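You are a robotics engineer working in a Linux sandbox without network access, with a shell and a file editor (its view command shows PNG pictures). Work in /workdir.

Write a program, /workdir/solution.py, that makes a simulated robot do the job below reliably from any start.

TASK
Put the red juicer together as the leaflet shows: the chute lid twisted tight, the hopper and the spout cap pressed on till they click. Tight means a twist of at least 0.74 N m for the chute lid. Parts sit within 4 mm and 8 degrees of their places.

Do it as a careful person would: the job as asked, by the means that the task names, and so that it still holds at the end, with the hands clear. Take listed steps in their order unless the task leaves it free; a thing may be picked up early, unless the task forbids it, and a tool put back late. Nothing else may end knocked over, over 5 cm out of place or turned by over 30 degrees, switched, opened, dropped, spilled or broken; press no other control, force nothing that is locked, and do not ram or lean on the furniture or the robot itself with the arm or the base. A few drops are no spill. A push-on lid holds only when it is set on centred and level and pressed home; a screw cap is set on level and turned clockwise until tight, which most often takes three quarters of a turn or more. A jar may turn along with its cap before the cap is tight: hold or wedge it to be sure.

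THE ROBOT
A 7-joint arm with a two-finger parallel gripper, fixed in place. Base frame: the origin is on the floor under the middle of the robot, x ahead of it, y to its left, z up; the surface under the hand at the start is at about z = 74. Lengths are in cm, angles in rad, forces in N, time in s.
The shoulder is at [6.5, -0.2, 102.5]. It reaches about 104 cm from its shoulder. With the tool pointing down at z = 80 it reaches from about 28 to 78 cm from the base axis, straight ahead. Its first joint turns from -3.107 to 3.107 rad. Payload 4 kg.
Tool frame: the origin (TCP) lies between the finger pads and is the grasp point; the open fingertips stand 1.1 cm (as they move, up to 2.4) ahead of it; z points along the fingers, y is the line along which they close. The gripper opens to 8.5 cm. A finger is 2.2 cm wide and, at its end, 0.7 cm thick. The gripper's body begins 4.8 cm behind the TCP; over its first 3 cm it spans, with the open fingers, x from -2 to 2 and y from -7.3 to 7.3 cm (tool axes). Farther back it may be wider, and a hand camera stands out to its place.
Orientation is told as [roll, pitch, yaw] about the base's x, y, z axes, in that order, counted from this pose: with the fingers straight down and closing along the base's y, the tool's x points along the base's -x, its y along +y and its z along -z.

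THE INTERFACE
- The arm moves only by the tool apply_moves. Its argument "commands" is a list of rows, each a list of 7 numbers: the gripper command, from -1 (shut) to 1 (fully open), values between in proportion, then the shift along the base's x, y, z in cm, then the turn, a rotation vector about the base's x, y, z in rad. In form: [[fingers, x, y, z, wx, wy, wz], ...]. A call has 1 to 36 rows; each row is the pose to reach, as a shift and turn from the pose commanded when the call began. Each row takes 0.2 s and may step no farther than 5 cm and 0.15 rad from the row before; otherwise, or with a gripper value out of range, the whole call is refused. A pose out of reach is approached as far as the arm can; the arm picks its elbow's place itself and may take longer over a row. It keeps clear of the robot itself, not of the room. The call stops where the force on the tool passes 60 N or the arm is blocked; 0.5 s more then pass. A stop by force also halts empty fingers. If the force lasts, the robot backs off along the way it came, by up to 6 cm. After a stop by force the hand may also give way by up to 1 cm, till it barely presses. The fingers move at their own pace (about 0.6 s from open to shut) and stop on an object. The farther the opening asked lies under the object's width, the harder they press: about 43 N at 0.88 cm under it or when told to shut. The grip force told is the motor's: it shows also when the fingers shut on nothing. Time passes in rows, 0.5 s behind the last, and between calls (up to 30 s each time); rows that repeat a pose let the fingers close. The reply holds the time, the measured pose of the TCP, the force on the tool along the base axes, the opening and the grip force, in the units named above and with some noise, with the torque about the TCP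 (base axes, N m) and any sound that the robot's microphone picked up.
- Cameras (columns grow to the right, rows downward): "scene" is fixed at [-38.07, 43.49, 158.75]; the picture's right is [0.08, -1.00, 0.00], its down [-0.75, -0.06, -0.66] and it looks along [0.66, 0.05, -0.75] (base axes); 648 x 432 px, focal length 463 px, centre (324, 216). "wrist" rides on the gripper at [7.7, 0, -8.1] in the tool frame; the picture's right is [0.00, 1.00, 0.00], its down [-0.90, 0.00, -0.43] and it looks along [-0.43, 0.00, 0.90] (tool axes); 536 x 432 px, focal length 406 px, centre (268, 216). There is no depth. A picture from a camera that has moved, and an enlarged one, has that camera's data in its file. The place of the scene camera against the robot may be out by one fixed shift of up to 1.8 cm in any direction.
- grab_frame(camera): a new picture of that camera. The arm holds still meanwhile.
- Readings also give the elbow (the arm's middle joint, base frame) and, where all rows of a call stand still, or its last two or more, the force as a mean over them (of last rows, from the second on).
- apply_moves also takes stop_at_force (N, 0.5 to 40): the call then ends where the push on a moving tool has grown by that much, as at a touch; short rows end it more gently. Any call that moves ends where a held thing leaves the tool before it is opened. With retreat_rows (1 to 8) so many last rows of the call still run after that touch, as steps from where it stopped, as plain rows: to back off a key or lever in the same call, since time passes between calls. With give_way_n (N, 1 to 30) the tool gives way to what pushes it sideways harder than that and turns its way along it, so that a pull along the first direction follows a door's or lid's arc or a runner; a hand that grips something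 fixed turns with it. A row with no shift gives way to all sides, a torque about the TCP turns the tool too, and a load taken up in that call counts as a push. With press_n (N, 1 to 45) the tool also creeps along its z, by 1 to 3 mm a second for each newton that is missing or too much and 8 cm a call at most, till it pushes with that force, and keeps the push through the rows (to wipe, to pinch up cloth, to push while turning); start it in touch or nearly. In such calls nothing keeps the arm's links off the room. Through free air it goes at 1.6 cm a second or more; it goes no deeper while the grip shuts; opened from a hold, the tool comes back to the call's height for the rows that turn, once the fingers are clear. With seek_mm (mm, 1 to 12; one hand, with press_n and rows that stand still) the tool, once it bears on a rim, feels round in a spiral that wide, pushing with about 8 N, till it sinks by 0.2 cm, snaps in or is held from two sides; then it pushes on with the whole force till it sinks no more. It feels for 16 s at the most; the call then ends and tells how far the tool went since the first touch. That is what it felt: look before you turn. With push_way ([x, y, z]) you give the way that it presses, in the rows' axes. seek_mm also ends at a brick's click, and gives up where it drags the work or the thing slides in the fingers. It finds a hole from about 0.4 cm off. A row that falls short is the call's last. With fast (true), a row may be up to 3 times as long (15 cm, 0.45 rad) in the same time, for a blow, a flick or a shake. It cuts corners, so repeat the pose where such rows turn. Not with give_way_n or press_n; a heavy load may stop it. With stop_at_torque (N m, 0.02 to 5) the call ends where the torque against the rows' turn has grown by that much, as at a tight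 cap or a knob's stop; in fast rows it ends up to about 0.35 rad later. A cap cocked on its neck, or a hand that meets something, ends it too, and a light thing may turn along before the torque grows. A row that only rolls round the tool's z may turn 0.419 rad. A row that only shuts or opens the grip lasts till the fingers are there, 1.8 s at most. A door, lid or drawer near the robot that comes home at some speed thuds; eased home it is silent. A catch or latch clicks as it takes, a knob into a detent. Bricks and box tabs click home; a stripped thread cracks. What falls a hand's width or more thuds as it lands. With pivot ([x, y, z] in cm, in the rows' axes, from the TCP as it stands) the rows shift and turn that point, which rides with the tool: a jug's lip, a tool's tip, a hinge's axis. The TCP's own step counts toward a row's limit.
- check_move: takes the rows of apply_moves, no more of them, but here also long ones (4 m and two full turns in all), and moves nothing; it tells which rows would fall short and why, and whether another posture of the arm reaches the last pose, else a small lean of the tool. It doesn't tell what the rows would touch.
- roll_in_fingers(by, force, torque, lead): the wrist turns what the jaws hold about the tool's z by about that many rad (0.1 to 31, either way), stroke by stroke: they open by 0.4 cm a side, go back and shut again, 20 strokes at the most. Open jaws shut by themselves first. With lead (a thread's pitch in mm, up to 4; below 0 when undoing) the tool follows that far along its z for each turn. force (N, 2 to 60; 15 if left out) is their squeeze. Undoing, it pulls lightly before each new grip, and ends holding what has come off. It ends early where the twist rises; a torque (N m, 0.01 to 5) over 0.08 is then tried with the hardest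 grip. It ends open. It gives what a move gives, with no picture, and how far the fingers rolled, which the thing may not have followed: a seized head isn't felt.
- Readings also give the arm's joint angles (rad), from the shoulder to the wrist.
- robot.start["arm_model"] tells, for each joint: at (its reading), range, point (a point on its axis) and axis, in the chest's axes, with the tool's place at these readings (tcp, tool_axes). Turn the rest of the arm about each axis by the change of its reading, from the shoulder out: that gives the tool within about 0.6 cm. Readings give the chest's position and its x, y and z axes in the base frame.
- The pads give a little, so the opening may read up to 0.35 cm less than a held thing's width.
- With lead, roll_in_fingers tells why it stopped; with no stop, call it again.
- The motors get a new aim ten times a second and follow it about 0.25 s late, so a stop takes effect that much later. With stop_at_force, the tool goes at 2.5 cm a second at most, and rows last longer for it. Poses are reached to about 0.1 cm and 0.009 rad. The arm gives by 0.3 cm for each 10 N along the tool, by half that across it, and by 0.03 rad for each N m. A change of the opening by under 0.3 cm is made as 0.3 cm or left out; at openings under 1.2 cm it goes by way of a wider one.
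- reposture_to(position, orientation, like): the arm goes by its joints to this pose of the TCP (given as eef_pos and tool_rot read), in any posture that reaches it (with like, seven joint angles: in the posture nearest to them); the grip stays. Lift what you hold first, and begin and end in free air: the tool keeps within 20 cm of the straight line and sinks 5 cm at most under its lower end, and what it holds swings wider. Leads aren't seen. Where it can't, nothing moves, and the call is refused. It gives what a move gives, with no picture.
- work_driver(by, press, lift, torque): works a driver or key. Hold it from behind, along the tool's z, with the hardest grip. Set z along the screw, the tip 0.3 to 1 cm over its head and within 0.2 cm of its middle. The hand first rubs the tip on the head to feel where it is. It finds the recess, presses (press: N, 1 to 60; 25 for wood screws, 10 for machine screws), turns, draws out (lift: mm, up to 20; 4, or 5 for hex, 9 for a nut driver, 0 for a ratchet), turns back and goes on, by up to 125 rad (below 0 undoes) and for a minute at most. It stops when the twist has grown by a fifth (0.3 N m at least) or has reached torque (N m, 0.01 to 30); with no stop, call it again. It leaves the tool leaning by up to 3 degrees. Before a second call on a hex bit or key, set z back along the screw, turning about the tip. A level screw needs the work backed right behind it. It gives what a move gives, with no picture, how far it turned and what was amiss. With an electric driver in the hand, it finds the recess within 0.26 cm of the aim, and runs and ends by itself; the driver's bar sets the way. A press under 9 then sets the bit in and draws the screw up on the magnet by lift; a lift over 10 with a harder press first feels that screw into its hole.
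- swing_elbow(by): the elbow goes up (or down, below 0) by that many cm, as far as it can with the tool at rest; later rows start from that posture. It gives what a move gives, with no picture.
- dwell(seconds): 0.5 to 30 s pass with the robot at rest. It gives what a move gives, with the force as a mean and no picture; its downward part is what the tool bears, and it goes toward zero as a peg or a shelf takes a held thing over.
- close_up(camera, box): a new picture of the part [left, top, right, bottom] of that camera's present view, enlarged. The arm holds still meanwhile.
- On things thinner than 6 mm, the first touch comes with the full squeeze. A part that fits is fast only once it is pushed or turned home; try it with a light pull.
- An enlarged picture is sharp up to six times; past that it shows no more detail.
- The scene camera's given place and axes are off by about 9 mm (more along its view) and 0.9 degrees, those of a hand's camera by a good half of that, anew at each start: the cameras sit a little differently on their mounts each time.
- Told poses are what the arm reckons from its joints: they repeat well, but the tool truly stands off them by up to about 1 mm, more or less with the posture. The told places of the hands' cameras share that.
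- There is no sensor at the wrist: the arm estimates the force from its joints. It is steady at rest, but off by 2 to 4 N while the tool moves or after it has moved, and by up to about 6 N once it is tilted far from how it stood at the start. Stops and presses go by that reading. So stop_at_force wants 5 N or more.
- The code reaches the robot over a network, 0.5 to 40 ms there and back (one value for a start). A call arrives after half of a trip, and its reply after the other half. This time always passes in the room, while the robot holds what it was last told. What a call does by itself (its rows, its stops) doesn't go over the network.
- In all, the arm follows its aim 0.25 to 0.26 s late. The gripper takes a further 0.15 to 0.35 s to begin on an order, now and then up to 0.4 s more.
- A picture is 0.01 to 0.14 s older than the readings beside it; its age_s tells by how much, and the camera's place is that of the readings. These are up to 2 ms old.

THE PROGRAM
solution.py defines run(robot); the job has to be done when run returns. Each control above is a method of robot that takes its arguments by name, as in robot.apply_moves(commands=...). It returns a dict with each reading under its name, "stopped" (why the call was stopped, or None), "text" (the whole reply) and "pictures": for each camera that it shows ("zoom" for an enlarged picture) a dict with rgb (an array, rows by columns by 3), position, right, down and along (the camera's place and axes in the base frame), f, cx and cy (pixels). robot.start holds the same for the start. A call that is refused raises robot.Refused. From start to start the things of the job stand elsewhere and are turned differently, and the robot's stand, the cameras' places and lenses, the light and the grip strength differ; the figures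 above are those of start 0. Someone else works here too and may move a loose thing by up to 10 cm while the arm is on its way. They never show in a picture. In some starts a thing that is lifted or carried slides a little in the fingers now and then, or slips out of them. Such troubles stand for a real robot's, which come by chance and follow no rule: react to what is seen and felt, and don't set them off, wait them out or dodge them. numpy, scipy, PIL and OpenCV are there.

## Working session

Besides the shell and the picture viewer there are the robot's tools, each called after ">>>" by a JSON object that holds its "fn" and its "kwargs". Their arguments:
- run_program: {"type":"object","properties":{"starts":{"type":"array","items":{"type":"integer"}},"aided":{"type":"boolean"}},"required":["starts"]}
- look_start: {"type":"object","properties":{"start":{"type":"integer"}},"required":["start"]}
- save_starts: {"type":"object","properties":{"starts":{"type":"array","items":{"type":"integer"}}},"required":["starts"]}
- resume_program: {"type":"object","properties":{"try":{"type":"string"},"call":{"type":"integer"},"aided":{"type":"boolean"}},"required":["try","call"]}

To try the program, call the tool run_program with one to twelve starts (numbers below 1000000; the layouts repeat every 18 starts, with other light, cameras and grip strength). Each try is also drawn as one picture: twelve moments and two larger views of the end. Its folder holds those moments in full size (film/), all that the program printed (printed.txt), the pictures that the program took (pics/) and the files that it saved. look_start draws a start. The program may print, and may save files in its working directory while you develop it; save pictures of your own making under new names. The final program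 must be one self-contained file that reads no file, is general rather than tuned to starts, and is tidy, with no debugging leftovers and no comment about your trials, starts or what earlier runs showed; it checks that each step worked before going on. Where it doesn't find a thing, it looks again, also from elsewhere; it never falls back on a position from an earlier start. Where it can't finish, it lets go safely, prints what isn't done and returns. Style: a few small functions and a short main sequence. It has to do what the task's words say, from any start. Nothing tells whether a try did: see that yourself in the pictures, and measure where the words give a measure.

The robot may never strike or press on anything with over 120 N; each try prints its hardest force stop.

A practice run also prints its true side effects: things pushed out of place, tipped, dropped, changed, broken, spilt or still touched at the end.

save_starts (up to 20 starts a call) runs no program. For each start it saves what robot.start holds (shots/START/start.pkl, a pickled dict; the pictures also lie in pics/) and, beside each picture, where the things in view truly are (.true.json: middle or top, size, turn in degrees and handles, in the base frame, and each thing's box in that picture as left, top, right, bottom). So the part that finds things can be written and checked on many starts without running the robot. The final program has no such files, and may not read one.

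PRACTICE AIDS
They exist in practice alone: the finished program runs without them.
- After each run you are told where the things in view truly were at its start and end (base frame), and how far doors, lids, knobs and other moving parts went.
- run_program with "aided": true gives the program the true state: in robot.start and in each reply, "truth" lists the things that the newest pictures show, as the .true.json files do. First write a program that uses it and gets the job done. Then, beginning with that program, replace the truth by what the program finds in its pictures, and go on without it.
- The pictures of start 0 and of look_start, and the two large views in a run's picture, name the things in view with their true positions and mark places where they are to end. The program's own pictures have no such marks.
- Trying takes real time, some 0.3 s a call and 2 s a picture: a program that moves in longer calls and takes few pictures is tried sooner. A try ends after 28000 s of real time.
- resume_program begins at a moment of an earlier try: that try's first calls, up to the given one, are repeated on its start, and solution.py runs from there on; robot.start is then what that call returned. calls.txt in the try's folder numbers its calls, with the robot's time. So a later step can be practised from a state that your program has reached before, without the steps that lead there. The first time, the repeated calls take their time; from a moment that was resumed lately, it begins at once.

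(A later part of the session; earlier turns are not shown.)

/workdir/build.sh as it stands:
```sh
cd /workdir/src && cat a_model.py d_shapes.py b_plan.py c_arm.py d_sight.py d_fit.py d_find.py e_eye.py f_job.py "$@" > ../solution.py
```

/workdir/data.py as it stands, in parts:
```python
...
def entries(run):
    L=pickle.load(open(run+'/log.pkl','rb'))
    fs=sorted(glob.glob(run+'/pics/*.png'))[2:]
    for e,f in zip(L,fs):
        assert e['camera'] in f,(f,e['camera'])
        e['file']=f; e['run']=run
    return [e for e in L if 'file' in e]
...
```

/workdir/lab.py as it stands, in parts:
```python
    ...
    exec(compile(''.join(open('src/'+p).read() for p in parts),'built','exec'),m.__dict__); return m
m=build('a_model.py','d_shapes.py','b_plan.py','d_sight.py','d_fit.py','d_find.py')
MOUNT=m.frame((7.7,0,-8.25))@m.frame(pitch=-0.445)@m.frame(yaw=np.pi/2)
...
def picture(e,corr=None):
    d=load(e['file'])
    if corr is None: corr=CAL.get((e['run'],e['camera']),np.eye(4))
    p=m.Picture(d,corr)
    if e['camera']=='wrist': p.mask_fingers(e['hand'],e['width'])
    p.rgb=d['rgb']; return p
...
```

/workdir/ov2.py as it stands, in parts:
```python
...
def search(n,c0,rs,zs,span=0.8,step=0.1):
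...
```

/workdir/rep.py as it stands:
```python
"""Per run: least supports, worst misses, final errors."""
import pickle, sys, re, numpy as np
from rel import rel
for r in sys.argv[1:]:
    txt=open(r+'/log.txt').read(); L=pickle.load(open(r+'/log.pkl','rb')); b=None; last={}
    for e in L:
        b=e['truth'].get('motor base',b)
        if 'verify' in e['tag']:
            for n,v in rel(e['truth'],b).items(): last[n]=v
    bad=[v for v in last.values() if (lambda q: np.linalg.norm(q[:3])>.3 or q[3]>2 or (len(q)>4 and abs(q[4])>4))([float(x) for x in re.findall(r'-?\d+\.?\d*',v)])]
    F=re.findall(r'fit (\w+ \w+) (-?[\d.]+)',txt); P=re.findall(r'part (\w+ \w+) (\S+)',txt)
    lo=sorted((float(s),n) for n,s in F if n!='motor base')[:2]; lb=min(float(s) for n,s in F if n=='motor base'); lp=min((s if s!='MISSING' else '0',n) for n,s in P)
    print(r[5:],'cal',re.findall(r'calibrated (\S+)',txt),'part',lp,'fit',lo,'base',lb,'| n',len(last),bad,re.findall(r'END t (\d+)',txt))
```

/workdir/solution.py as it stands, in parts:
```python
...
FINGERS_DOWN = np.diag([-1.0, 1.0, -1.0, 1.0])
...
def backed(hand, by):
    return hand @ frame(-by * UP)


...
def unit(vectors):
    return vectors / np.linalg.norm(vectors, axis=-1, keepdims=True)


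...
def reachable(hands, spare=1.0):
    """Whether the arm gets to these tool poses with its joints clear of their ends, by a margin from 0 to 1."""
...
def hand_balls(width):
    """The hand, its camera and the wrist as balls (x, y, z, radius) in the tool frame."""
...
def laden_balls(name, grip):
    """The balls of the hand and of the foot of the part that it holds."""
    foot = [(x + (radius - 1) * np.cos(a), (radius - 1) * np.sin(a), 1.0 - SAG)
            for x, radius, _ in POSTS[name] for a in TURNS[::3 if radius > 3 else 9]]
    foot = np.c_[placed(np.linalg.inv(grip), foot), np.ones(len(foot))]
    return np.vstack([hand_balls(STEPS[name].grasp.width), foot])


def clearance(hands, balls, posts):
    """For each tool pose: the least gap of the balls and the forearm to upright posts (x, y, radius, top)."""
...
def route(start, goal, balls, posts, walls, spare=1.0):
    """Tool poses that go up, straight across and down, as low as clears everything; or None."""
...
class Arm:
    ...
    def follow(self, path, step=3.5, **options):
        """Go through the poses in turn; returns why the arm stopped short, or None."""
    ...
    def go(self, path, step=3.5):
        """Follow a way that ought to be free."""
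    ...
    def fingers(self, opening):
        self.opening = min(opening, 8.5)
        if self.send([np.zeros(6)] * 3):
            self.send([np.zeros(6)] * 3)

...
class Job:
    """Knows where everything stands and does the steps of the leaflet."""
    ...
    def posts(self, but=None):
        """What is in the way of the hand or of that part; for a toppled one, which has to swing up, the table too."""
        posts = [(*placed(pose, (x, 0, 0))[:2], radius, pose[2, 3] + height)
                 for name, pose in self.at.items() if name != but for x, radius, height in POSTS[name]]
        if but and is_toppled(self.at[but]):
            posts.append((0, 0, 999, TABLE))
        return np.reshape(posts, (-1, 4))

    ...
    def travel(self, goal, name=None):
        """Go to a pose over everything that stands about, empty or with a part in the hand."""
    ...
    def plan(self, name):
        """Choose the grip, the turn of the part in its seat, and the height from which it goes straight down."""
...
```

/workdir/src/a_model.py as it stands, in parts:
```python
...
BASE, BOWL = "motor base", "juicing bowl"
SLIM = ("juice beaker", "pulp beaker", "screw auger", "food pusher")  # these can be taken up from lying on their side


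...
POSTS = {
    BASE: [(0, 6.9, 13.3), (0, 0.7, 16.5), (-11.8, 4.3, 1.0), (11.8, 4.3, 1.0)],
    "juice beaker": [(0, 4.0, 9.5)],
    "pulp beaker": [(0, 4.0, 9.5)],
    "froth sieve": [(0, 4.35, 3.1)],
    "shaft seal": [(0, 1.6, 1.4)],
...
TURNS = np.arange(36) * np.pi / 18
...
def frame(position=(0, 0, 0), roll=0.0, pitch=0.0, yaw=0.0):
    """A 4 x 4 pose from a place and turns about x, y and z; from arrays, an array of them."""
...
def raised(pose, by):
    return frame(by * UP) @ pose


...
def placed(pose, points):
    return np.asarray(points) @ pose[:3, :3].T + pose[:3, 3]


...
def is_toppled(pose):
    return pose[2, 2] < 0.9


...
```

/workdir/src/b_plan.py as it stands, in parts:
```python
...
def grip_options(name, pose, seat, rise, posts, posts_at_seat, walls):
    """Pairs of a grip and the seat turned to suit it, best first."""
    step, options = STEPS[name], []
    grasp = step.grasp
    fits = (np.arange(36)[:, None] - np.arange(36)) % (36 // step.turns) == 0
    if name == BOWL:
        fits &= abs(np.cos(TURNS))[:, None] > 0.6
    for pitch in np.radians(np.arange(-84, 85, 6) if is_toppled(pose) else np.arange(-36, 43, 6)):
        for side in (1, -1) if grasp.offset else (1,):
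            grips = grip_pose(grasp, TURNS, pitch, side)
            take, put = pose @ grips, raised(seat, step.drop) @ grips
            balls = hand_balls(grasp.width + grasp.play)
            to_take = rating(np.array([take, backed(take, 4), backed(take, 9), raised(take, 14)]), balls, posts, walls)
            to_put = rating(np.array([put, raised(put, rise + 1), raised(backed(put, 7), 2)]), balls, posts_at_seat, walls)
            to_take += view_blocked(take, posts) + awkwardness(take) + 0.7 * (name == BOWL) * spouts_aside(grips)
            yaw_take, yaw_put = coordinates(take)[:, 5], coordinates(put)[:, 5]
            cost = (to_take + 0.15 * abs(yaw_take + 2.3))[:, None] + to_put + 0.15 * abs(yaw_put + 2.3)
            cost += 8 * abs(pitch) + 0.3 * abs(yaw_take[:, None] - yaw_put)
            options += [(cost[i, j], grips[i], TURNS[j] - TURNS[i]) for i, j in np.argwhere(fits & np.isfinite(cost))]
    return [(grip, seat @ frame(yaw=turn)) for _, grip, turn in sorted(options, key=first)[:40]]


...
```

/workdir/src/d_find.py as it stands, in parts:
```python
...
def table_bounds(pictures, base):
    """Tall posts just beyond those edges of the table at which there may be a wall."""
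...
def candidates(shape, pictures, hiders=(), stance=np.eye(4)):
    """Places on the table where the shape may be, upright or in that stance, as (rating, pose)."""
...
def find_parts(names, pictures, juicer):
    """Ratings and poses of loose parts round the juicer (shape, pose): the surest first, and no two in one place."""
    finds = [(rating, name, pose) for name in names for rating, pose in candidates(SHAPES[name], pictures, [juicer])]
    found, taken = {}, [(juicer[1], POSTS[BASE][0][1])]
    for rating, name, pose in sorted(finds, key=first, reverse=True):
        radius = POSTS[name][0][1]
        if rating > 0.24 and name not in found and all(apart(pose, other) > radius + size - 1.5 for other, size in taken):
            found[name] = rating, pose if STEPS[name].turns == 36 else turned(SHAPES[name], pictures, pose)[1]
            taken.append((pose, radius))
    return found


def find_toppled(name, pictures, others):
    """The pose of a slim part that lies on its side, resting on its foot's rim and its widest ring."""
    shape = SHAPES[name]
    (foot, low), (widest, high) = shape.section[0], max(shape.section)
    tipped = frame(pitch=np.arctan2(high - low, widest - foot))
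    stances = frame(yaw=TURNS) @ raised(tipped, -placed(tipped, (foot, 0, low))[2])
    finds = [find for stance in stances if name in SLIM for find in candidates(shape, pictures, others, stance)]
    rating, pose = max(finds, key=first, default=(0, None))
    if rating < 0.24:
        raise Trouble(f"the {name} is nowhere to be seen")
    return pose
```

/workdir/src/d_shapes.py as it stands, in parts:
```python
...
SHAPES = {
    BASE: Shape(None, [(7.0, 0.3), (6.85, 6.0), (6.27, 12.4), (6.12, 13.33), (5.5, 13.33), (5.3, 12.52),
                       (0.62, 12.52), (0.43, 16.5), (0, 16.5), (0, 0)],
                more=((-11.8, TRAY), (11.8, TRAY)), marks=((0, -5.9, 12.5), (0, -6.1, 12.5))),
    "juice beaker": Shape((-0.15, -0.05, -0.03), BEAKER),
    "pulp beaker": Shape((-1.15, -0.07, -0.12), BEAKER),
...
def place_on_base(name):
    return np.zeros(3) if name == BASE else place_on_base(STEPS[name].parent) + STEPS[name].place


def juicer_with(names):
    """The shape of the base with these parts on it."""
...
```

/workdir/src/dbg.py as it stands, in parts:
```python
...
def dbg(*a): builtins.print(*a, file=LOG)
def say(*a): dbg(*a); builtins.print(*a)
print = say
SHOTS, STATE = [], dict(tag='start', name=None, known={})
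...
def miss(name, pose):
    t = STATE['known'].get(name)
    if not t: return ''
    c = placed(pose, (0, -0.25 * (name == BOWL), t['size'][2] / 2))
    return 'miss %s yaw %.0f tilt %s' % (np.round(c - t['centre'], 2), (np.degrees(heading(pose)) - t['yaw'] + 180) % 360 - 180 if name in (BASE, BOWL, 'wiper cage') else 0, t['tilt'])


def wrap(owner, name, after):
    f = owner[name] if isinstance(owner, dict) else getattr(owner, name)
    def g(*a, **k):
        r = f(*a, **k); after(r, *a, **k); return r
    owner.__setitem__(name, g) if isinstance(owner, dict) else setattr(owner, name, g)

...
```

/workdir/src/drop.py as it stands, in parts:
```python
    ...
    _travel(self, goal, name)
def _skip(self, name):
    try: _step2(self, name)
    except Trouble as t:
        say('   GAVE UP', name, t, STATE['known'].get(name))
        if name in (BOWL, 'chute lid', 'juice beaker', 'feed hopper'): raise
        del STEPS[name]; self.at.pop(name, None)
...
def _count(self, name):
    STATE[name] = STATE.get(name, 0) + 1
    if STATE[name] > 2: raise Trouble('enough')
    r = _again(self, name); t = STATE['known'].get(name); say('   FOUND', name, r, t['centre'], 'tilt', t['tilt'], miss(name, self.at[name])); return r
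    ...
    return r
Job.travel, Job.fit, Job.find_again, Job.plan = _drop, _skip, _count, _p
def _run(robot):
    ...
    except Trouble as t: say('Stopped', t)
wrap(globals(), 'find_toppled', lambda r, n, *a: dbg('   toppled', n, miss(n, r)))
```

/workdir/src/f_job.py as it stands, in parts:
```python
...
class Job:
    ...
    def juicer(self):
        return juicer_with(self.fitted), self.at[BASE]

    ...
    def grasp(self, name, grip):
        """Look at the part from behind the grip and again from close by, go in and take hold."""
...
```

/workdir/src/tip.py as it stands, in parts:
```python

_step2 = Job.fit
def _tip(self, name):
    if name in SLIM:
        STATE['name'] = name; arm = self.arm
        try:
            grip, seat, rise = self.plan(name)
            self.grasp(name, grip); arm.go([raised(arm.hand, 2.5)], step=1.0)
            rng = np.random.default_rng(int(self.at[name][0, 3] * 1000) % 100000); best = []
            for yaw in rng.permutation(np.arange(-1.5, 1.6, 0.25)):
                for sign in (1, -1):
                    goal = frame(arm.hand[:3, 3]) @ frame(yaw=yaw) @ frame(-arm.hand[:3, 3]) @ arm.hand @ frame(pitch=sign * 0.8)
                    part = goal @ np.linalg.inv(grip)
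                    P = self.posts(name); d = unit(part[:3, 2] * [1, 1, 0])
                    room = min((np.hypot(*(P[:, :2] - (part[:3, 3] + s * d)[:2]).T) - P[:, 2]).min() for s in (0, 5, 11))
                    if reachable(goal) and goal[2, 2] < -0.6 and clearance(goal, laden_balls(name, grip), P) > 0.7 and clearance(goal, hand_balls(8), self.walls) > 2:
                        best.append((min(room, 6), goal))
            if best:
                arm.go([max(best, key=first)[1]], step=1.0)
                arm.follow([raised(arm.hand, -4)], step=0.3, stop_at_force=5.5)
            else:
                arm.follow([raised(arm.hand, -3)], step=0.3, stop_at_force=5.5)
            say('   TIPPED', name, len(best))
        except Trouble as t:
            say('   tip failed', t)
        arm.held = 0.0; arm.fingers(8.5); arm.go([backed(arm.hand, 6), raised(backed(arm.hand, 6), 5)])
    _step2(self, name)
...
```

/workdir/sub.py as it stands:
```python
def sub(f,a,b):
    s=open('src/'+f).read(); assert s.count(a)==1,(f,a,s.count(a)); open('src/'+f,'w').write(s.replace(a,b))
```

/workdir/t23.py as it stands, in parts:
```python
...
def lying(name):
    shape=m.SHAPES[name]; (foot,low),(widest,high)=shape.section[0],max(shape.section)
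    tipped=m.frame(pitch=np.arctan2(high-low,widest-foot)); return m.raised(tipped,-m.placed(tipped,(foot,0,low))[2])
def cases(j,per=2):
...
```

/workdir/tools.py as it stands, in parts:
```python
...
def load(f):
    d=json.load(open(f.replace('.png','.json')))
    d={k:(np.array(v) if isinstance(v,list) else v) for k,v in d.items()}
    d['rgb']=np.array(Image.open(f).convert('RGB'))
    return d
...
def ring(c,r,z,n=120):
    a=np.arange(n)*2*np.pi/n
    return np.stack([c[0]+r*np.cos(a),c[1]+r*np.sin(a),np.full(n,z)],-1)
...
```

View /workdir/pics/drops.png

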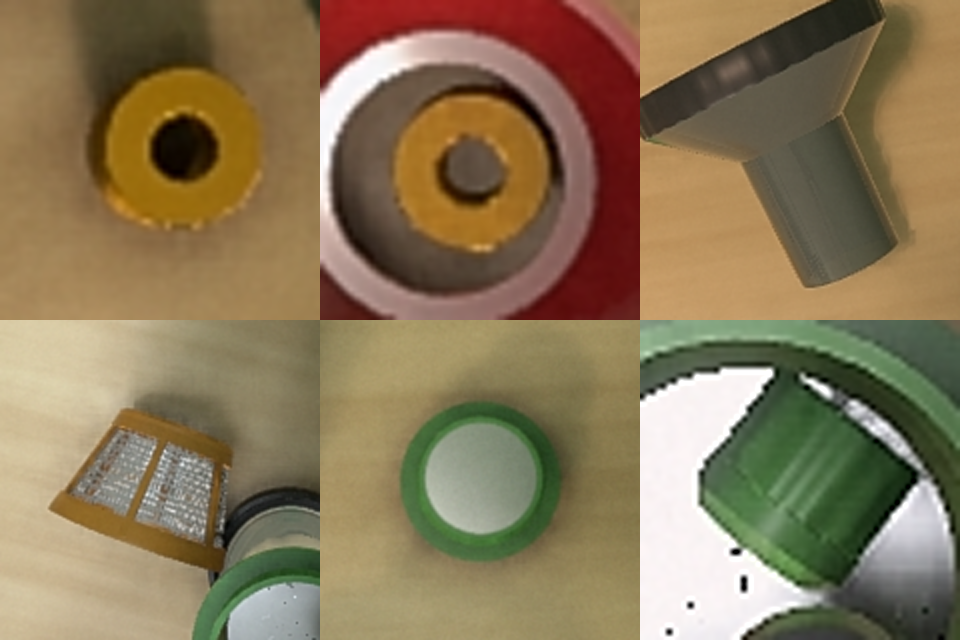

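```bash
cd /workdir && python - <<'EOF'
from sub import sub
sub('a_model.py','''SLIM = ("juice beaker", "pulp beaker", "screw auger", "food pusher")  # these can be taken up from lying on their side
''','''TOPPLED = {"juice beaker": 1.526, "pulp beaker": 1.526, "cone strainer": 1.308, "screw auger": 1.3,
           "chute lid": 1.924, "food pusher": 1.49}  # the tilt of parts that can be taken up from lying on their side
''')
sub('b_plan.py','''    for pitch in np.radians(np.arange(-84, 85, 6) if is_toppled(pose) else np.arange(-36, 43, 6)):
''','''    steepest = 84 if is_toppled(pose) and not grasp.offset else 42
    for pitch in np.radians(np.arange(-steepest, steepest + 1, 6)):
''')
sub('d_find.py','''    """The pose of a slim part that lies on its side, resting on its foot's rim and its widest ring."""
    shape = SHAPES[name]
    (foot, low), (widest, high) = shape.section[0], max(shape.section)
    tipped = frame(pitch=np.arctan2(high - low, widest - foot))
    stances = frame(yaw=TURNS) @ raised(tipped, -placed(tipped, (foot, 0, low))[2])
    finds = [find for stance in stances if name in SLIM for find in candidates(shape, pictures, others, stance)]
    rating, pose = max(finds, key=first, default=(0, None))
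''','''    """The pose of a part that lies on its side."""
    shape, finds = SHAPES[name], []
    if name in TOPPLED:
        tipped = frame(pitch=TOPPLED[name])
        for stance in frame(yaw=TURNS) @ raised(tipped, -min(placed(tipped, (r, 0, z))[2] for r, z in shape.section)):
            finds += candidates(shape, pictures, others, stance)
    rating, pose = max(finds, key=first, default=(0, None))
''')
s=open('t23.py').read().replace('m.SLIM','m.TOPPLED').replace('''(foot,low),(widest,high)=shape.section[0],max(shape.section)
    tipped=m.frame(pitch=np.arctan2(high-low,widest-foot)); return m.raised(tipped,-m.placed(tipped,(foot,0,low))[2])''','''tipped=m.frame(pitch=m.TOPPLED[name]); return m.raised(tipped,-min(m.placed(tipped,(r,0,z))[2] for r,z in shape.section))''')
open('t23.py','w').write(s)
EOF
export OMP_NUM_THREADS=1 OPENBLAS_NUM_THREADS=1; time python t23.py 2 | grep -A2 "strainer\|lid"
cat > t24.py <<'EOF'
from lab import *
from multiprocessing import Pool
def work(a):
    run,name=a; E=entries(run)
    es=[e for e in E if e['name']==name and 'views_round' in e['tag']][:12]
    P=[picture(e,e['correction']) for e in es]; at=es[0]['at']; fitted=es[0]['fitted']; t0=time.time()
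    others=[(m.juicer_with(fitted),at[m.BASE])]+[(m.SHAPES[n],q) for n,q in at.items() if n not in fitted+[m.BASE,name]]
    t=[e['truth'][name] for e in es if name in e['truth']][-1]
    try: pose=m.find_toppled(name,P,others)
    except m.Trouble as e: return run,name,e
    return run,name,(m.placed(pose,(0,0,t['size'][2]/2))-t['centre']).round(2),time.time()-t0
with Pool(2) as Pl:
    for x in Pl.map(work,[('runs/027_start86','chute lid'),('runs/027_start82','cone strainer'),('runs/027_start84','screw auger'),('runs/023_start37','chute lid')]): print(*x)
EOF
python t24.py; grep -h "chute lid middle" runs/023_start37/*.txt | head -2; python - <<'EOF'
import pickle
L=pickle.load(open('runs/023_start37/log.pkl','rb')); print([e['truth']['chute lid'] for e in L if 'chute lid' in e['truth']][-1])
EOF
```

```text
cone strainer 14 / 18
   fail [(64, 54, 0), (72, 50, 0), (65, 47, 0), (69, 9, 0)]
   ok [(74, 147, (46, 33)), (62, 86, (37, 39)), (74, -124, (31, 44)), (58, 114, (43, 33)), (65, 80, (43, 33)), (68, -154, (34, 44)), (68, 160, (46, 33)), (74, 75, (43, 44)), (64, -109, (37, 39)), (67, -133, (43, 33)), (72, -125, (43, 33)), (73, 162, (46, 33)), (62, 130, (34, 44)), (77, -106, (43, 33))]
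--
chute lid 12 / 18
   fail [(58, 174, 0), (66, 33, 0), (65, -48, 0), (60, -99, 0), (77, 37, 0), (68, -25, 0)]
   ok [(54, -55, (34, 78)), (91, 130, (45, 66)), (71, 140, (38, 72)), (68, 140, (26, 84)), (70, 130, (44, 66)), (71, 130, (44, 66)), (64, 76, (28, 84)), (76, 142, (44, 66)), (53, -88, (44, 66)), (62, -163, (34, 78)), (55, -108, (26, 84)), (56, 120, (28, 84))]
runs/027_start86 chute lid [-0.03  0.02 -0.04] 207.35029435157776
runs/027_start82 cone strainer [-0.04 -0.05 -0.05] 203.88283157348633
runs/027_start84 screw auger [-0.1   0.05 -0.06] 163.58029866218567
runs/023_start37 chute lid the chute lid is nowhere to be seen
{'name': 'chute lid', 'centre': [-596.7, 753.2, -6001.1], 'size': [12.5, 12.5, 11.2], 'yaw': 130.0, 'tilt': 101, 'foot_top_z': [-6008.5, -5993.7]}
real	0m24.023s
user	0m41.178s
sys	0m2.399s
```

```bash
cd /workdir && diff -r old/src_ctx6 src | head -80
```

```text
diff -r old/src_ctx6/a_model.py src/a_model.py
18c18,19
< SLIM = ("juice beaker", "pulp beaker", "screw auger", "food pusher")  # these can be taken up from lying on their side
---
> TOPPLED = {"juice beaker": 1.526, "pulp beaker": 1.526, "cone strainer": 1.308, "screw auger": 1.3,
>            "chute lid": 1.924, "food pusher": 1.49}  # the tilt of parts that can be taken up from lying on their side
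diff -r old/src_ctx6/b_plan.py src/b_plan.py
106,108c106,109
<     depth = (grasp.depth - 1.1 * abs(np.sin(pitch))) / np.cos(pitch)
<     contact = frame((0, side * grasp.offset, grasp.top), roll=-side * grasp.lean)
<     return backed(frame(yaw=yaw) @ contact @ frame(pitch=pitch) @ FINGERS_DOWN, tip_ahead(grasp.width) - depth)
---
>     depth = grasp.depth - 1.1 * abs(np.sin(pitch))
>     past = min(depth / np.cos(pitch), 2.4)
>     contact = frame((0, side * grasp.offset, grasp.top - depth + past * np.cos(pitch)), roll=-side * grasp.lean)
>     return backed(frame(yaw=yaw) @ contact @ frame(pitch=pitch) @ FINGERS_DOWN, tip_ahead(grasp.width) - past)
142c143,144
<     for pitch in np.radians(np.arange(-36, 43, 6)):
---
>     steepest = 84 if is_toppled(pose) and not grasp.offset else 42
>     for pitch in np.radians(np.arange(-steepest, steepest + 1, 6)):
diff -r old/src_ctx6/d_find.py src/d_find.py
103,108c103,108
<     """The pose of a slim part that lies on its side, resting on its foot's rim and its widest ring."""
<     shape = SHAPES[name]
<     (foot, low), (widest, high) = shape.section[0], max(shape.section)
<     tipped = frame(pitch=np.arctan2(high - low, widest - foot))
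<     stances = frame(yaw=TURNS) @ raised(tipped, -placed(tipped, (foot, 0, low))[2])
<     finds = [find for stance in stances if name in SLIM for find in candidates(shape, pictures, others, stance)]
---
>     """The pose of a part that lies on its side."""
>     shape, finds = SHAPES[name], []
>     if name in TOPPLED:
>         tipped = frame(pitch=TOPPLED[name])
>         for stance in frame(yaw=TURNS) @ raised(tipped, -min(placed(tipped, (r, 0, z))[2] for r, z in shape.section)):
>             finds += candidates(shape, pictures, others, stance)
diff -r old/src_ctx6/dbg.py src/dbg.py
34c34
<                 dbg(' #%d'%self.n, name[:5], *k.values(), r['eef_pos'], r['tool_rot'], 'F', r['ft_force'], 'T', r['torque'], 'w', r['grip_width'], r['grasp_force'], 'q', ' '.join('%.1f'%v for v in r['joint angles']), extra or '')
---
>                 dbg(' #%d'%self.n, name[:5], *k.values(), r['eef_pos'], r['tool_rot'], 'F', r['ft_force'], 'T', r['torque'], 'w', r['grip_width'], r['grasp_force'], 'q', ' '.join('%.1f'%v for v in r['joint angles']), 'el', r['elbow'], extra or '')
Only in src: drop.py
```

```bash
cd /workdir && python - <<'EOF'
from sub import sub
sub('d_find.py','''    found, taken = {}, [(juicer[1], POSTS[BASE][0][1])]
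''','''    found, taken = {}, [(juicer[1] @ frame(place_on_base(name)), POSTS[name][0][1])
                        for name in (BASE, "juice beaker", "pulp beaker") if name not in names]
''')
EOF
grep -c "leant" runs/027*/log.txt; cat > t22.py <<'EOF'
from lab import *
import re
from multiprocessing import Pool
def work(r):
    E=entries(r); es=[e for e in E if 'views_round' in e['tag'] and 'get_bearings' in e['tag']][:6]
    corr=E[-1]['correction']; base=es[0]['at'][m.BASE]
    W=m.table_bounds([picture(e,corr) for e in es],base); w=m.placed(np.linalg.inv(base),np.c_[W[:,:2],np.zeros(len(W))])
    right=w[:,0].max()-3; out=[]; name='start'
    for line in open(r+'/log.txt'):
        if line.startswith('====='): name=' '.join(line.split()[1:3])
        k=re.search(r' q (\S+) (\S+) (\S+) \S+ (\S+) (\S+) .* el (\[.*?\])',line)
        if k:
            el=np.array(eval(k.group(6)))
            out.append((right-m.placed(np.linalg.inv(base),el)[0],name,*k.groups()[:5],line.split()[0]))
    return r[5:],'wall %.0f shoulder %.0f'%(right,m.placed(np.linalg.inv(base),m.SHOULDER)[0]),'least gap %.1f'%min(out)[0],*min(out)[1:],'max q3',max(abs(float(o[4])) for o in out),'min q6',min(float(o[6]) for o in out)
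with Pool(2) as P:
    for x in P.map(work,sys.argv[1:]): print(*x)
EOF
export OMP_NUM_THREADS=1 OPENBLAS_NUM_THREADS=1; python t22.py runs/027*; grep -A14 "PLAN" runs/027_start81/log.txt | cut -c1-200 | tail -8
```

```text
runs/027_start80/log.txt:0
runs/027_start81/log.txt:0
runs/027_start82/log.txt:0
runs/027_start83/log.txt:0
runs/027_start84/log.txt:0
runs/027_start85/log.txt:0
runs/027_start86/log.txt:0
runs/027_start87/log.txt:0
027_start80 wall 51 shoulder 4 least gap 19.3 shaft seal -0.0 1.0 -0.3 0.3 1.0 #136 max q3 0.7 min q6 0.4
027_start81 wall 50 shoulder -1 least gap 24.0 shaft seal 0.0 1.0 -0.0 0.0 1.0 #224 max q3 1.0 min q6 0.4
027_start82 wall 48 shoulder -0 least gap 19.2 food pusher -0.6 0.8 -0.7 0.0 0.9 #591 max q3 0.8 min q6 0.3
027_start83 wall 50 shoulder 13 least gap 25.0 pulp beaker 0.4 0.8 -0.6 0.4 0.9 #63 max q3 1.3 min q6 0.2
027_start84 wall 52 shoulder 7 least gap 29.9 food pusher 0.4 0.8 0.0 2.6 0.7 #564 max q3 1.3 min q6 -1.8
027_start85 wall 48 shoulder 14 least gap 23.2 chute lid -0.4 0.8 0.1 -0.1 1.0 #388 max q3 1.5 min q6 0.5
027_start86 wall 51 shoulder 22 least gap 24.2 screw auger 0.5 -0.2 0.7 0.2 1.0 #277 max q3 0.7 min q6 0.4
027_start87 wall 48 shoulder 15 least gap 21.8 chute lid 0.4 0.8 0.1 0.1 1.0 #457 max q3 0.8 min q6 0.3
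 #601 picture 116 set_in grasp locate look
   fit screw auger 0.45 miss [ 0.14 -0.04  0.14] yaw 0 tilt 75
 #602 apply 6 8 [73.8, 32.42, 78.29] [-0.504, 0.092, -3.026] F [1.6, -0.2, 2.0] T [-0.18, 0.13, -0.02] w 4.52 0.0 q 0.2 1.3 -0.2 0.7 -0.3 1.1 0.0 el [45.32, 6.81, 115.8] 
 #603 apply 3 [73.82, 32.4, 78.35] [-0.504, 0.092, -3.026] F [1.8, -0.3, 1.7] T [-0.12, 0.2, -0.02] w 1.8 40.4 q 0.2 1.3 -0.2 0.7 -0.3 1.1 0.0 el [45.29, 6.81, 115.91] ['mean force: [1.7, -0.36, 1.68]
 #604 apply 3 [73.79, 32.38, 80.41] [-0.504, 0.096, -3.027] F [0.8, -0.5, -1.1] T [0.05, 0.09, -0.11] w 1.8 41.0 q 0.2 1.2 -0.2 0.7 -0.3 1.1 0.0 el [44.9, 6.8, 117.0] 
 #605 picture 117 fit set_in grip look
   fit screw auger 0.49 miss [0.05 0.14 0.  ] yaw 0 tilt 75
   fit screw auger 0.48 miss [ 0.04  0.15 -0.  ] yaw 0 tilt 75
```

```bash
cd /workdir && python - <<'EOF'
s=open('src/tip.py').read()
s=s.replace("if name in SLIM:","if name in ('cone strainer', 'chute lid'):").replace("raised(arm.hand, 2.5)], step=1.0","raised(arm.hand, 6)], step=1.0").replace("sign * 0.8","sign * 1.15")
s=s.replace("goal[2, 2] < -0.6","goal[2, 2] < -0.35").replace("self.walls) > 2:","self.walls) > 12:").replace("raised(arm.hand, -4)","raised(arm.hand, -16)").replace("raised(arm.hand, -3)","raised(arm.hand, -7)")
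s=s.replace("np.arange(-1.5, 1.6, 0.25)","np.arange(-2, 2.1, 0.25)").replace("arm.fingers(8.5); arm.go([backed(arm.hand, 6), raised(backed(arm.hand, 6), 5)])","arm.fingers(arm.width + 2.5); arm.go([backed(arm.hand, 5), raised(backed(arm.hand, 5), 12)])")
open('src/tip.py','w').write(s)
d=open('src/drop.py').read()
open('src/skip.py','w').write("\n_step2 = Job.fit\n"+d[d.index('def _skip'):].replace("Job.travel, Job.fit, Job.find_again, Job.plan = _drop, _skip, _count, _p","Job.fit, Job.find_again, Job.plan = _skip, _count, _p").replace("wrap(globals(), 'find_toppled'","#").replace('_step2','_step1').replace("STATE[name] > 2","STATE[name] > 3"))
s=open('src/skip.py').read().replace("_step2 = Job.fit","_step1 = Job.fit"); open('src/skip.py','w').write(s)
EOF
sh build.sh dbg.py skip.py tip.py && python -c "import ast;ast.parse(open('solution.py').read())" && tail -62 solution.py | head -32
```

```text
def _i(self, robot): _init(self, robot); STATE['job'] = self
def _s(self, name): STATE['name'] = name; dbg('=====', name, 't', self.arm.reply['t'], 'cpu %.0f' % time.process_time()); _step(self, name)
Job.__init__, Job.fit = _i, _s
def run(robot):
    _run(Logged(robot))
    dbg('END t', STATE['job'].arm.reply['t'], 'cpu %.0f' % time.process_time())

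_step1 = Job.fit
def _skip(self, name):
    try: _step1(self, name)
    except Trouble as t:
        say('   GAVE UP', name, t, STATE['known'].get(name))
        if name in (BOWL, 'chute lid', 'juice beaker', 'feed hopper'): raise
        del STEPS[name]; self.at.pop(name, None)
_again = Job.find_again
def _count(self, name):
    STATE[name] = STATE.get(name, 0) + 1
    if STATE[name] > 3: raise Trouble('enough')
    r = _again(self, name); t = STATE['known'].get(name); say('   FOUND', name, r, t['centre'], 'tilt', t['tilt'], miss(name, self.at[name])); return r
_plan = Job.plan
def _p(self, name):
    r = _plan(self, name)
    if is_toppled(self.at[name]): say('   PLAN', coordinates(self.at[name] @ r[0]).round(2), coordinates(r[1] @ r[0]).round(2))
    return r
Job.fit, Job.find_again, Job.plan = _skip, _count, _p
def _run(robot):
    job = Job(robot)
    try:
        job.get_bearings()
        for name in list(STEPS): job.fit(name)
        say('end')
    except Trouble as t: say('Stopped', t)
```

>>> {"fn": "run_program", "kwargs": {"starts": [88,89,90,91,92,93], "aided": true}}

```text
start 88: the program ran to its end; ended at 711 s after 381 calls; force stops 0; side effects: none; picture: runs/028_start88/film.png
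truly, at the start (base frame, cm): motor base middle [28.1, 47.8, 82.2], turned -44.0 degrees; juice beaker middle [27.3, 78.2, 78.8], turned 129.0 degrees; pulp beaker middle [50.3, 52.8, 78.8], turned 69.0 degrees; froth sieve middle [31.0, 65.7, 75.5], turned 114.0 degrees; shaft seal middle [71.3, 45.8, 74.7], turned -112.0 degrees; juicing bowl middle [5.1, 79.7, 77.6], turned 42.0 degrees; wiper cage middle [6.6, 61.1, 76.5], turned -43.0 degrees; cone strainer middle [16.1, 68.8, 76.8], turned -36.0 degrees; screw auger middle [59.3, 41.8, 78.4], turned -147.0 degrees; food pusher middle [48.7, 14.2, 79.6], turned 98.0 degrees; spout cap middle [18.5, 39.5, 75.0], turned -178.0 degrees; chute lid middle [57.9, 24.8, 79.6], turned 43.0 degrees; feed hopper middle [40.0, 24.0, 76.2], turned 133.0 degrees
truly, at the end (base frame, cm): motor base middle [28.1, 47.9, 82.2], turned -45.0 degrees; juice beaker middle [19.7, 56.1, 79.4], turned 45.0 degrees; pulp beaker middle [36.6, 39.5, 79.4], turned 86.0 degrees; froth sieve middle [19.7, 56.1, 84.1], turned 120.0 degrees; juicing bowl middle [28.1, 47.7, 90.1], turned -45.0 degrees; food pusher middle [28.3, 47.7, 102.7], turned 94.0 degrees; spout cap middle [20.9, 55.2, 90.6], turned 143.0 degrees; chute lid middle [28.2, 47.8, 98.1], turned -52.0 degrees; feed hopper middle [28.2, 47.8, 104.7], turned 117.0 degrees
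truly, parts that move: green tray right inner wall turns from 90 (shut) to 0 (open) degrees: -0 at the start, -0 to -0 on the way, -0 at the end; green tray right wall top turns from 90 (shut) to 0 (open) degrees: -0 at the start, -0 to -0 on the way, -0 at the end; green tray right outer wall turns from 90 (shut) to 0 (open) degrees: 0 at the start, 0 to 0 on the way, 0 at the end; green tray right front ear turns from 90 (shut) to 0 (open) degrees: -0 at the start, -0 to -0 on the way, -0 at the end
   TIPPED cone strainer 10
Trying again: the cone strainer is not where it should be.
   FOUND cone strainer False [12.5, 72.0, 77.7] tilt 75 miss [ 0.04 -0.09 -0.05] yaw 0 tilt 75
   PLAN [11.76 66.1  80.54  0.13  0.74 -2.17] [30.51 43.55 94.87 -0.3  -0.5  -2.72]
   TIPPED chute lid 0
end

start 89: the program ran to its end; ended at 771 s after 429 calls; force stops 0; side effects: none; picture: runs/028_start89/film.png
truly, at the start (base frame, cm): motor base middle [33.0, 32.7, 82.2], turned -45.0 degrees; juice beaker middle [36.5, 52.0, 78.8], turned 179.0 degrees; pulp beaker middle [53.2, 31.5, 78.8], turned 43.0 degrees; froth sieve middle [63.6, 49.3, 75.5], turned -77.0 degrees; shaft seal middle [56.8, -2.6, 74.7], turned -101.0 degrees; juicing bowl middle [6.9, 63.0, 77.6], turned 56.0 degrees; wiper cage middle [17.1, 49.5, 76.5], turned -44.0 degrees; cone strainer middle [45.5, 44.5, 76.8], turned 44.0 degrees; screw auger middle [76.5, 28.6, 78.4], turned -75.0 degrees; food pusher middle [53.6, 6.4, 79.6], turned -52.0 degrees; spout cap middle [32.3, 17.2, 75.0], turned -15.0 degrees; chute lid middle [65.6, 12.5, 79.6], turned 48.0 degrees; feed hopper middle [43.6, 10.5, 76.2], turned -140.0 degrees; green tray right inner wall middle [0.6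, 69.4, 74.1], turned to -0.0 degrees (shut 90.0, open 0.0); green tray right wall top middle [-1.4, 71.4, 74.1], turned to -0.0 degrees (shut 90.0, open 0.0); green tray right outer wall middle [-3.4, 73.4, 74.1], turned to 0.0 degrees (shut 90.0, open 0.0)
truly, at the end (base frame, cm): motor base middle [33.0, 32.7, 82.2], turned -45.0 degrees; juice beaker middle [24.7, 41.2, 79.4], turned -176.0 degrees; pulp beaker middle [41.4, 24.4, 79.4], turned 41.0 degrees; froth sieve middle [24.7, 41.3, 84.1], turned -107.0 degrees; juicing bowl middle [33.0, 32.6, 90.1], turned -44.0 degrees; food pusher middle [33.2, 32.7, 102.7], turned -49.0 degrees; spout cap middle [25.7, 40.0, 90.6], turned -44.0 degrees; chute lid middle [33.1, 32.7, 98.1], turned -48.0 degrees; feed hopper middle [33.1, 32.7, 104.7], turned -140.0 degrees
truly, parts that move: green tray right inner wall turns from 90 (shut) to 0 (open) degrees: -0 at the start, -0 to -0 on the way, -0 at the end; green tray right wall top turns from 90 (shut) to 0 (open) degrees: -0 at the start, -0 to -0 on the way, -0 at the end; green tray right outer wall turns from 90 (shut) to 0 (open) degrees: 0 at the start, 0 to 0 on the way, 0 at the end
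   lowered juicing bowl [ 0.04 -0.18  0.32]
   TIPPED cone strainer 7
Trying again: the cone strainer is not where it should be.
   FOUND cone strainer False [54.3, 40.6, 77.7] tilt 75 miss [ 0.08  0.07 -0.05] yaw 0 tilt 75
   PLAN [48.52 42.66 79.78  0.1  -0.79 -1.  ] [29.4  29.98 94.87  0.3   0.5  -0.98]
   TIPPED chute lid 0
end

start 90: the program ran to its end; ended at 805 s after 426 calls; force stops 0; side effects: none; picture: runs/028_start90/film.png
truly, at the start (base frame, cm): motor base middle [26.0, 39.8, 82.2], turned -45.0 degrees; juice beaker middle [33.7, 56.2, 78.8], turned 15.0 degrees; pulp beaker middle [41.1, 43.9, 78.8], turned 143.0 degrees; froth sieve middle [66.6, 34.0, 75.5], turned 1.0 degrees; shaft seal middle [51.3, 39.3, 74.7], turned 144.0 degrees; juicing bowl middle [-1.1, 67.0, 77.6], turned 46.0 degrees; wiper cage middle [6.6, 54.3, 76.5], turned -40.0 degrees; cone strainer middle [19.6, 67.2, 76.8], turned -54.0 degrees; screw auger middle [52.7, 50.5, 78.4], turned 134.0 degrees; food pusher middle [45.8, 10.6, 79.6], turned -17.0 degrees; spout cap middle [12.7, 38.8, 75.0], turned -153.0 degrees; chute lid middle [59.2, 20.0, 79.6], turned -125.0 degrees; feed hopper middle [39.1, 19.0, 76.2], turned 48.0 degrees
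truly, at the end (base frame, cm): motor base middle [26.0, 39.8, 82.2], turned -45.0 degrees; juice beaker middle [17.6, 48.0, 79.4], turned 15.0 degrees; pulp beaker middle [34.3, 31.5, 79.4], turned 144.0 degrees; froth sieve middle [17.6, 48.1, 84.1], turned 15.0 degrees; juicing bowl middle [25.9, 39.7, 90.1], turned -44.0 degrees; food pusher middle [26.1, 39.8, 102.7], turned -11.0 degrees; spout cap middle [18.6, 47.1, 90.6], turned 147.0 degrees; chute lid middle [26.1, 39.8, 98.1], turned 152.0 degrees; feed hopper middle [26.1, 39.8, 104.7], turned 47.0 degrees
truly, parts that move: green tray right inner wall turns from 90 (shut) to 0 (open) degrees: -0 at the start, -0 to -0 on the way, -0 at the end; green tray right wall top turns from 90 (shut) to 0 (open) degrees: -0 at the start, -0 to -0 on the way, -0 at the end; green tray right outer wall turns from 90 (shut) to 0 (open) degrees: 0 at the start, 0 to 0 on the way, 0 at the end; green tray right front ear turns from 90 (shut) to 0 (open) degrees: -0 at the start, -0 to -0 on the way, -0 at the end; green tray right back ear turns from 90 (shut) to 0 (open) degrees: 0 at the start, 0 to 0 on the way, 0 at the end
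   TIPPED cone strainer 8
Trying again: the cone strainer is not where it should be.
   FOUND cone strainer False [26.7, 65.6, 77.7] tilt 75 miss [-0.07  0.05 -0.05] yaw 0 tilt 75
   PLAN [21.7  62.47 80.54  0.13  0.74 -3.04] [27.3  35.18 94.87 -0.3  -0.5  -2.92]
Trying again: the part has slipped out of the fingers.
   FOUND screw auger False [44.1, 47.5, 78.4] tilt 0 miss [-0.16  0.02  0.  ] yaw 0 tilt 0
   TIPPED chute lid 0
end

start 91: the program ran to its end; ended at 873 s after 446 calls; force stops 0; side effects: none; picture: runs/028_start91/film.png
truly, at the start (base frame, cm): motor base middle [26.4, 46.9, 82.2], turned -46.0 degrees; juice beaker middle [29.2, 65.8, 78.8], turned 81.0 degrees; pulp beaker middle [43.7, 59.2, 78.8], turned 58.0 degrees; froth sieve middle [48.9, 37.0, 75.5], turned -53.0 degrees; shaft seal middle [48.5, 10.8, 74.7], turned -133.0 degrees; juicing bowl middle [0.0, 75.2, 77.6], turned 46.0 degrees; wiper cage middle [4.0, 58.1, 76.5], turned 38.0 degrees; cone strainer middle [16.4, 71.8, 76.8], turned -16.0 degrees; screw auger middle [59.4, 45.7, 78.4], turned 117.0 degrees; food pusher middle [44.8, 16.0, 79.6], turned -129.0 degrees; spout cap middle [8.5, 50.0, 75.0], turned 54.0 degrees; chute lid middle [55.1, 23.5, 79.6], turned 43.0 degrees; feed hopper middle [40.4, 27.5, 76.2], turned 42.0 degrees
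truly, at the end (base frame, cm): motor base middle [26.3, 46.8, 82.2], turned -47.0 degrees; juice beaker middle [18.2, 55.4, 79.4], turned 15.0 degrees; pulp beaker middle [34.4, 38.2, 79.4], turned 101.0 degrees; froth sieve middle [18.2, 55.3, 84.1], turned -45.0 degrees; juicing bowl middle [26.1, 46.7, 90.1], turned -46.0 degrees; food pusher middle [26.2, 46.8, 102.7], turned -126.0 degrees; spout cap middle [19.0, 54.3, 90.6], turned 42.0 degrees; chute lid middle [26.2, 46.8, 98.1], turned -43.0 degrees; feed hopper middle [26.2, 46.8, 104.7], turned 36.0 degrees
truly, parts that move: green tray right inner wall turns from 90 (shut) to 0 (open) degrees: -0 at the start, -0 to -0 on the way, -0 at the end; green tray right wall top turns from 90 (shut) to 0 (open) degrees: -0 at the start, -0 to -0 on the way, -0 at the end; green tray right outer wall turns from 90 (shut) to 0 (open) degrees: 0 at the start, 0 to 0 on the way, 0 at the end
   TIPPED cone strainer 4
Trying again: the cone strainer is not where it should be.
   FOUND cone strainer False [23.7, 73.2, 77.7] tilt 75 miss [-0.07  0.06 -0.05] yaw 0 tilt 75
   PLAN [19.3  69.3  80.54  0.13  0.74 -2.87] [28.45 42.64 94.87 -0.3  -0.5  -2.74]
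Trying again: the cone strainer does not sit right in the fingers.
   FOUND cone strainer False [23.4, 73.2, 77.7] tilt 75 miss [-0.06  0.02 -0.05] yaw 0 tilt 75
   PLAN [19.14 69.12 80.54  0.13  0.74 -2.84] [28.45 42.65 94.87 -0.3  -0.5  -2.74]
   TIPPED chute lid 0
end

start 92: the program ran to its end; ended at 816 s after 458 calls; force stops 0; side effects: none; picture: runs/028_start92/film.png
truly, at the start (base frame, cm): motor base middle [35.0, 42.4, 82.2], turned -47.0 degrees; juice beaker middle [40.5, 69.2, 78.8], turned -110.0 degrees; pulp beaker middle [53.2, 53.9, 78.8], turned 137.0 degrees; froth sieve middle [58.6, 37.9, 75.5], turned -47.0 degrees; shaft seal middle [54.8, 30.3, 74.7], turned 23.0 degrees; juicing bowl middle [6.0, 69.3, 77.6], turned -118.0 degrees; wiper cage middle [15.8, 56.4, 76.5], turned -44.0 degrees; cone strainer middle [26.0, 67.1, 76.8], turned 43.0 degrees; screw auger middle [80.7, 35.3, 78.4], turned 35.0 degrees; food pusher middle [58.3, 11.7, 79.6], turned 128.0 degrees; spout cap middle [43.5, 55.0, 75.0], turned -72.0 degrees; chute lid middle [72.2, 47.7, 79.6], turned 81.0 degrees; feed hopper middle [49.9, 20.3, 76.2], turned 44.0 degrees
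truly, at the end (base frame, cm): motor base middle [35.0, 42.4, 82.2], turned -49.0 degrees; juice beaker middle [27.3, 51.5, 79.4], turned -171.0 degrees; pulp beaker middle [42.6, 33.3, 79.4], turned 162.0 degrees; froth sieve middle [27.4, 51.5, 84.1], turned -50.0 degrees; juicing bowl middle [34.9, 42.2, 90.1], turned -49.0 degrees; food pusher middle [35.1, 42.4, 102.7], turned 129.0 degrees; spout cap middle [28.3, 50.3, 90.6], turned -14.0 degrees; chute lid middle [35.1, 42.4, 98.1], turned 6.0 degrees; feed hopper middle [35.1, 42.4, 104.7], turned 46.0 degrees
truly, parts that move: green tray right inner wall turns from 90 (shut) to 0 (open) degrees: -0 at the start, -0 to -0 on the way, -0 at the end; green tray right wall top turns from 90 (shut) to 0 (open) degrees: -0 at the start, -0 to -0 on the way, -0 at the end; green tray right outer wall turns from 90 (shut) to 0 (open) degrees: 0 at the start, 0 to 0 on the way, 0 at the end
Trying again: the spout cap is not where it should be.
   FOUND spout cap False [51.2, 59.9, 75.0] tilt 0 miss [0.01 0.08 0.05] yaw 0 tilt 0
   TIPPED cone strainer 4
Trying again: the cone strainer is not where it should be.
   FOUND cone strainer False [33.5, 67.9, 77.7] tilt 75 miss [-0.01  0.05 -0.05] yaw 0 tilt 75
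   PLAN [28.75 64.48 80.54  0.13  0.74 -2.98] [36.29 37.74 94.87 -0.3  -0.5  -2.95]
   TIPPED chute lid 1
end

start 93: the program ran to its end; ended at 734 s after 392 calls; force stops 0; side effects: none; picture: runs/028_start93/film.png
truly, at the start (base frame, cm): motor base middle [26.0, 46.9, 82.2], turned -45.0 degrees; juice beaker middle [29.1, 68.6, 78.8], turned -54.0 degrees; pulp beaker middle [46.1, 48.7, 78.8], turned 178.0 degrees; froth sieve middle [36.4, 57.4, 75.5], turned 78.0 degrees; shaft seal middle [48.9, 10.3, 74.7], turned -76.0 degrees; juicing bowl middle [1.3, 76.2, 77.6], turned 45.0 degrees; wiper cage middle [6.2, 61.0, 76.5], turned -45.0 degrees; cone strainer middle [14.9, 70.6, 76.8], turned -32.0 degrees; screw auger middle [60.7, 40.8, 78.4], turned 139.0 degrees; food pusher middle [45.4, 17.8, 79.6], turned -6.0 degrees; spout cap middle [11.9, 46.7, 75.0], turned -30.0 degrees; chute lid middle [55.7, 24.4, 79.6], turned 47.0 degrees; feed hopper middle [39.2, 27.6, 76.2], turned 49.0 degrees
truly, at the end (base frame, cm): motor base middle [26.0, 46.9, 82.2], turned -45.0 degrees; juice beaker middle [17.5, 55.1, 79.4], turned -120.0 degrees; pulp beaker middle [34.2, 38.4, 79.4], turned 177.0 degrees; froth sieve middle [17.7, 55.0, 84.1], turned 110.0 degrees; juicing bowl middle [25.9, 46.7, 90.1], turned -44.0 degrees; food pusher middle [26.0, 46.9, 102.7], turned -11.0 degrees; spout cap middle [18.6, 54.1, 90.6], turned -1.0 degrees; chute lid middle [26.0, 46.8, 98.1], turned -48.0 degrees; feed hopper middle [26.0, 46.8, 104.7], turned 48.0 degrees
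truly, parts that move: green tray right inner wall turns from 90 (shut) to 0 (open) degrees: -0 at the start, -0 to -0 on the way, -0 at the end; green tray right wall top turns from 90 (shut) to 0 (open) degrees: -0 at the start, -0 to -0 on the way, -0 at the end; green tray right outer wall turns from 90 (shut) to 0 (open) degrees: 0 at the start, 0 to 0 on the way, 0 at the end
   TIPPED cone strainer 5
Trying again: the cone strainer is not where it should be.
   FOUND cone strainer False [22.4, 70.5, 77.7] tilt 75 miss [ 0.01  0.07 -0.05] yaw 0 tilt 75
   PLAN [17.02 67.53 79.78 -0.1   0.79 -3.3 ] [25.75 42.   94.87 -0.3  -0.5  -3.25]
   TIPPED chute lid 0
end
```

```bash
cd /workdir && python rep.py runs/028*; grep -h "END" runs/028*/log.txt; grep -c leant runs/028*/log.txt; cat > src/liddrop.py <<'EOF'

# practice only: let the lid fall tilted over a free spot
_step2 = Job.fit
def _lid(self, name):
    if name == 'chute lid':
        STATE['name'] = name; arm = self.arm
        grip, seat, rise = self.plan(name)
        self.grasp(name, grip); arm.go([raised(arm.hand, 2)], step=1.0)
        rng = np.random.default_rng(int(self.at[name][0, 3] * 1000) % 100000); P = self.posts(name); best = []
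        for _ in range(1500):
            c = placed(self.at[BASE], (rng.uniform(-30, 30), rng.uniform(5, 30), 16))
            goal = frame(c, yaw=rng.uniform(-4, -0.5), pitch=0) @ FINGERS_DOWN @ frame(pitch=rng.choice([-1.2, 1.2]))
            part = goal @ np.linalg.inv(grip); d = unit(part[:3, 2] * [1, 1, 0])
            room = min((np.hypot(*(P[:, :2] - (part[:3, 3] + s * d)[:2]).T) - P[:, 2]).min() for s in (0, 6, 12))
            if room > 8 and part[2, 2] < 0.45 and reachable(goal) and clearance(goal, hand_balls(8), self.walls) > 15 and clearance(raised(goal, -8), hand_balls(8), P) > 1:
                if route(arm.hand, goal, laden_balls(name, grip), P, self.walls):
                    best.append(goal); break
        if best: self.travel(best[0], name); arm.follow([raised(arm.hand, -10)], step=0.4, stop_at_force=5.5)
        else: arm.follow([raised(arm.hand, -3)], step=0.3, stop_at_force=5.5)
        say('   TIPPED', name, len(best))
        arm.held = 0.0; arm.fingers(8.5); arm.go([backed(arm.hand, 6), raised(backed(arm.hand, 6), 14)])
    _step2(self, name)
Job.fit = _lid
wrap(globals(), 'find_toppled', lambda r, n, *a: dbg('   toppled', n, miss(n, r)))
EOF
sh build.sh dbg.py skip.py liddrop.py && python -c "import ast;ast.parse(open('solution.py').read())"
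```

```text
028_start88 cal ['0.44'] part ('0', 'cone strainer') fit [(0.03, 'cone strainer'), (0.26, 'cone strainer')] base 0.27 | n 12 [] ['711']
028_start89 cal ['0.52'] part ('0', 'cone strainer') fit [(0.04, 'cone strainer'), (0.25, 'cone strainer')] base 0.27 | n 12 [] ['771']
028_start90 cal ['0.53'] part ('0', 'cone strainer') fit [(0.04, 'cone strainer'), (0.22, 'cone strainer')] base 0.29 | n 12 [] ['804']
028_start91 cal ['0.40'] part ('0', 'cone strainer') fit [(0.04, 'cone strainer'), (0.22, 'cone strainer')] base 0.24 | n 12 [] ['872']
028_start92 cal ['0.49'] part ('0', 'cone strainer') fit [(0.02, 'spout cap'), (0.03, 'cone strainer')] base 0.26 | n 12 [] ['815']
028_start93 cal ['0.52'] part ('0', 'cone strainer') fit [(0.04, 'cone strainer'), (0.21, 'cone strainer')] base 0.24 | n 12 [] ['733']
END t 711.2 cpu 580
END t 771.0 cpu 552
END t 804.6 cpu 616
END t 872.5 cpu 929
END t 815.9 cpu 608
END t 733.7 cpu 563
runs/028_start88/log.txt:0
runs/028_start89/log.txt:0
runs/028_start90/log.txt:0
runs/028_start91/log.txt:0
runs/028_start92/log.txt:0
runs/028_start93/log.txt:0
```

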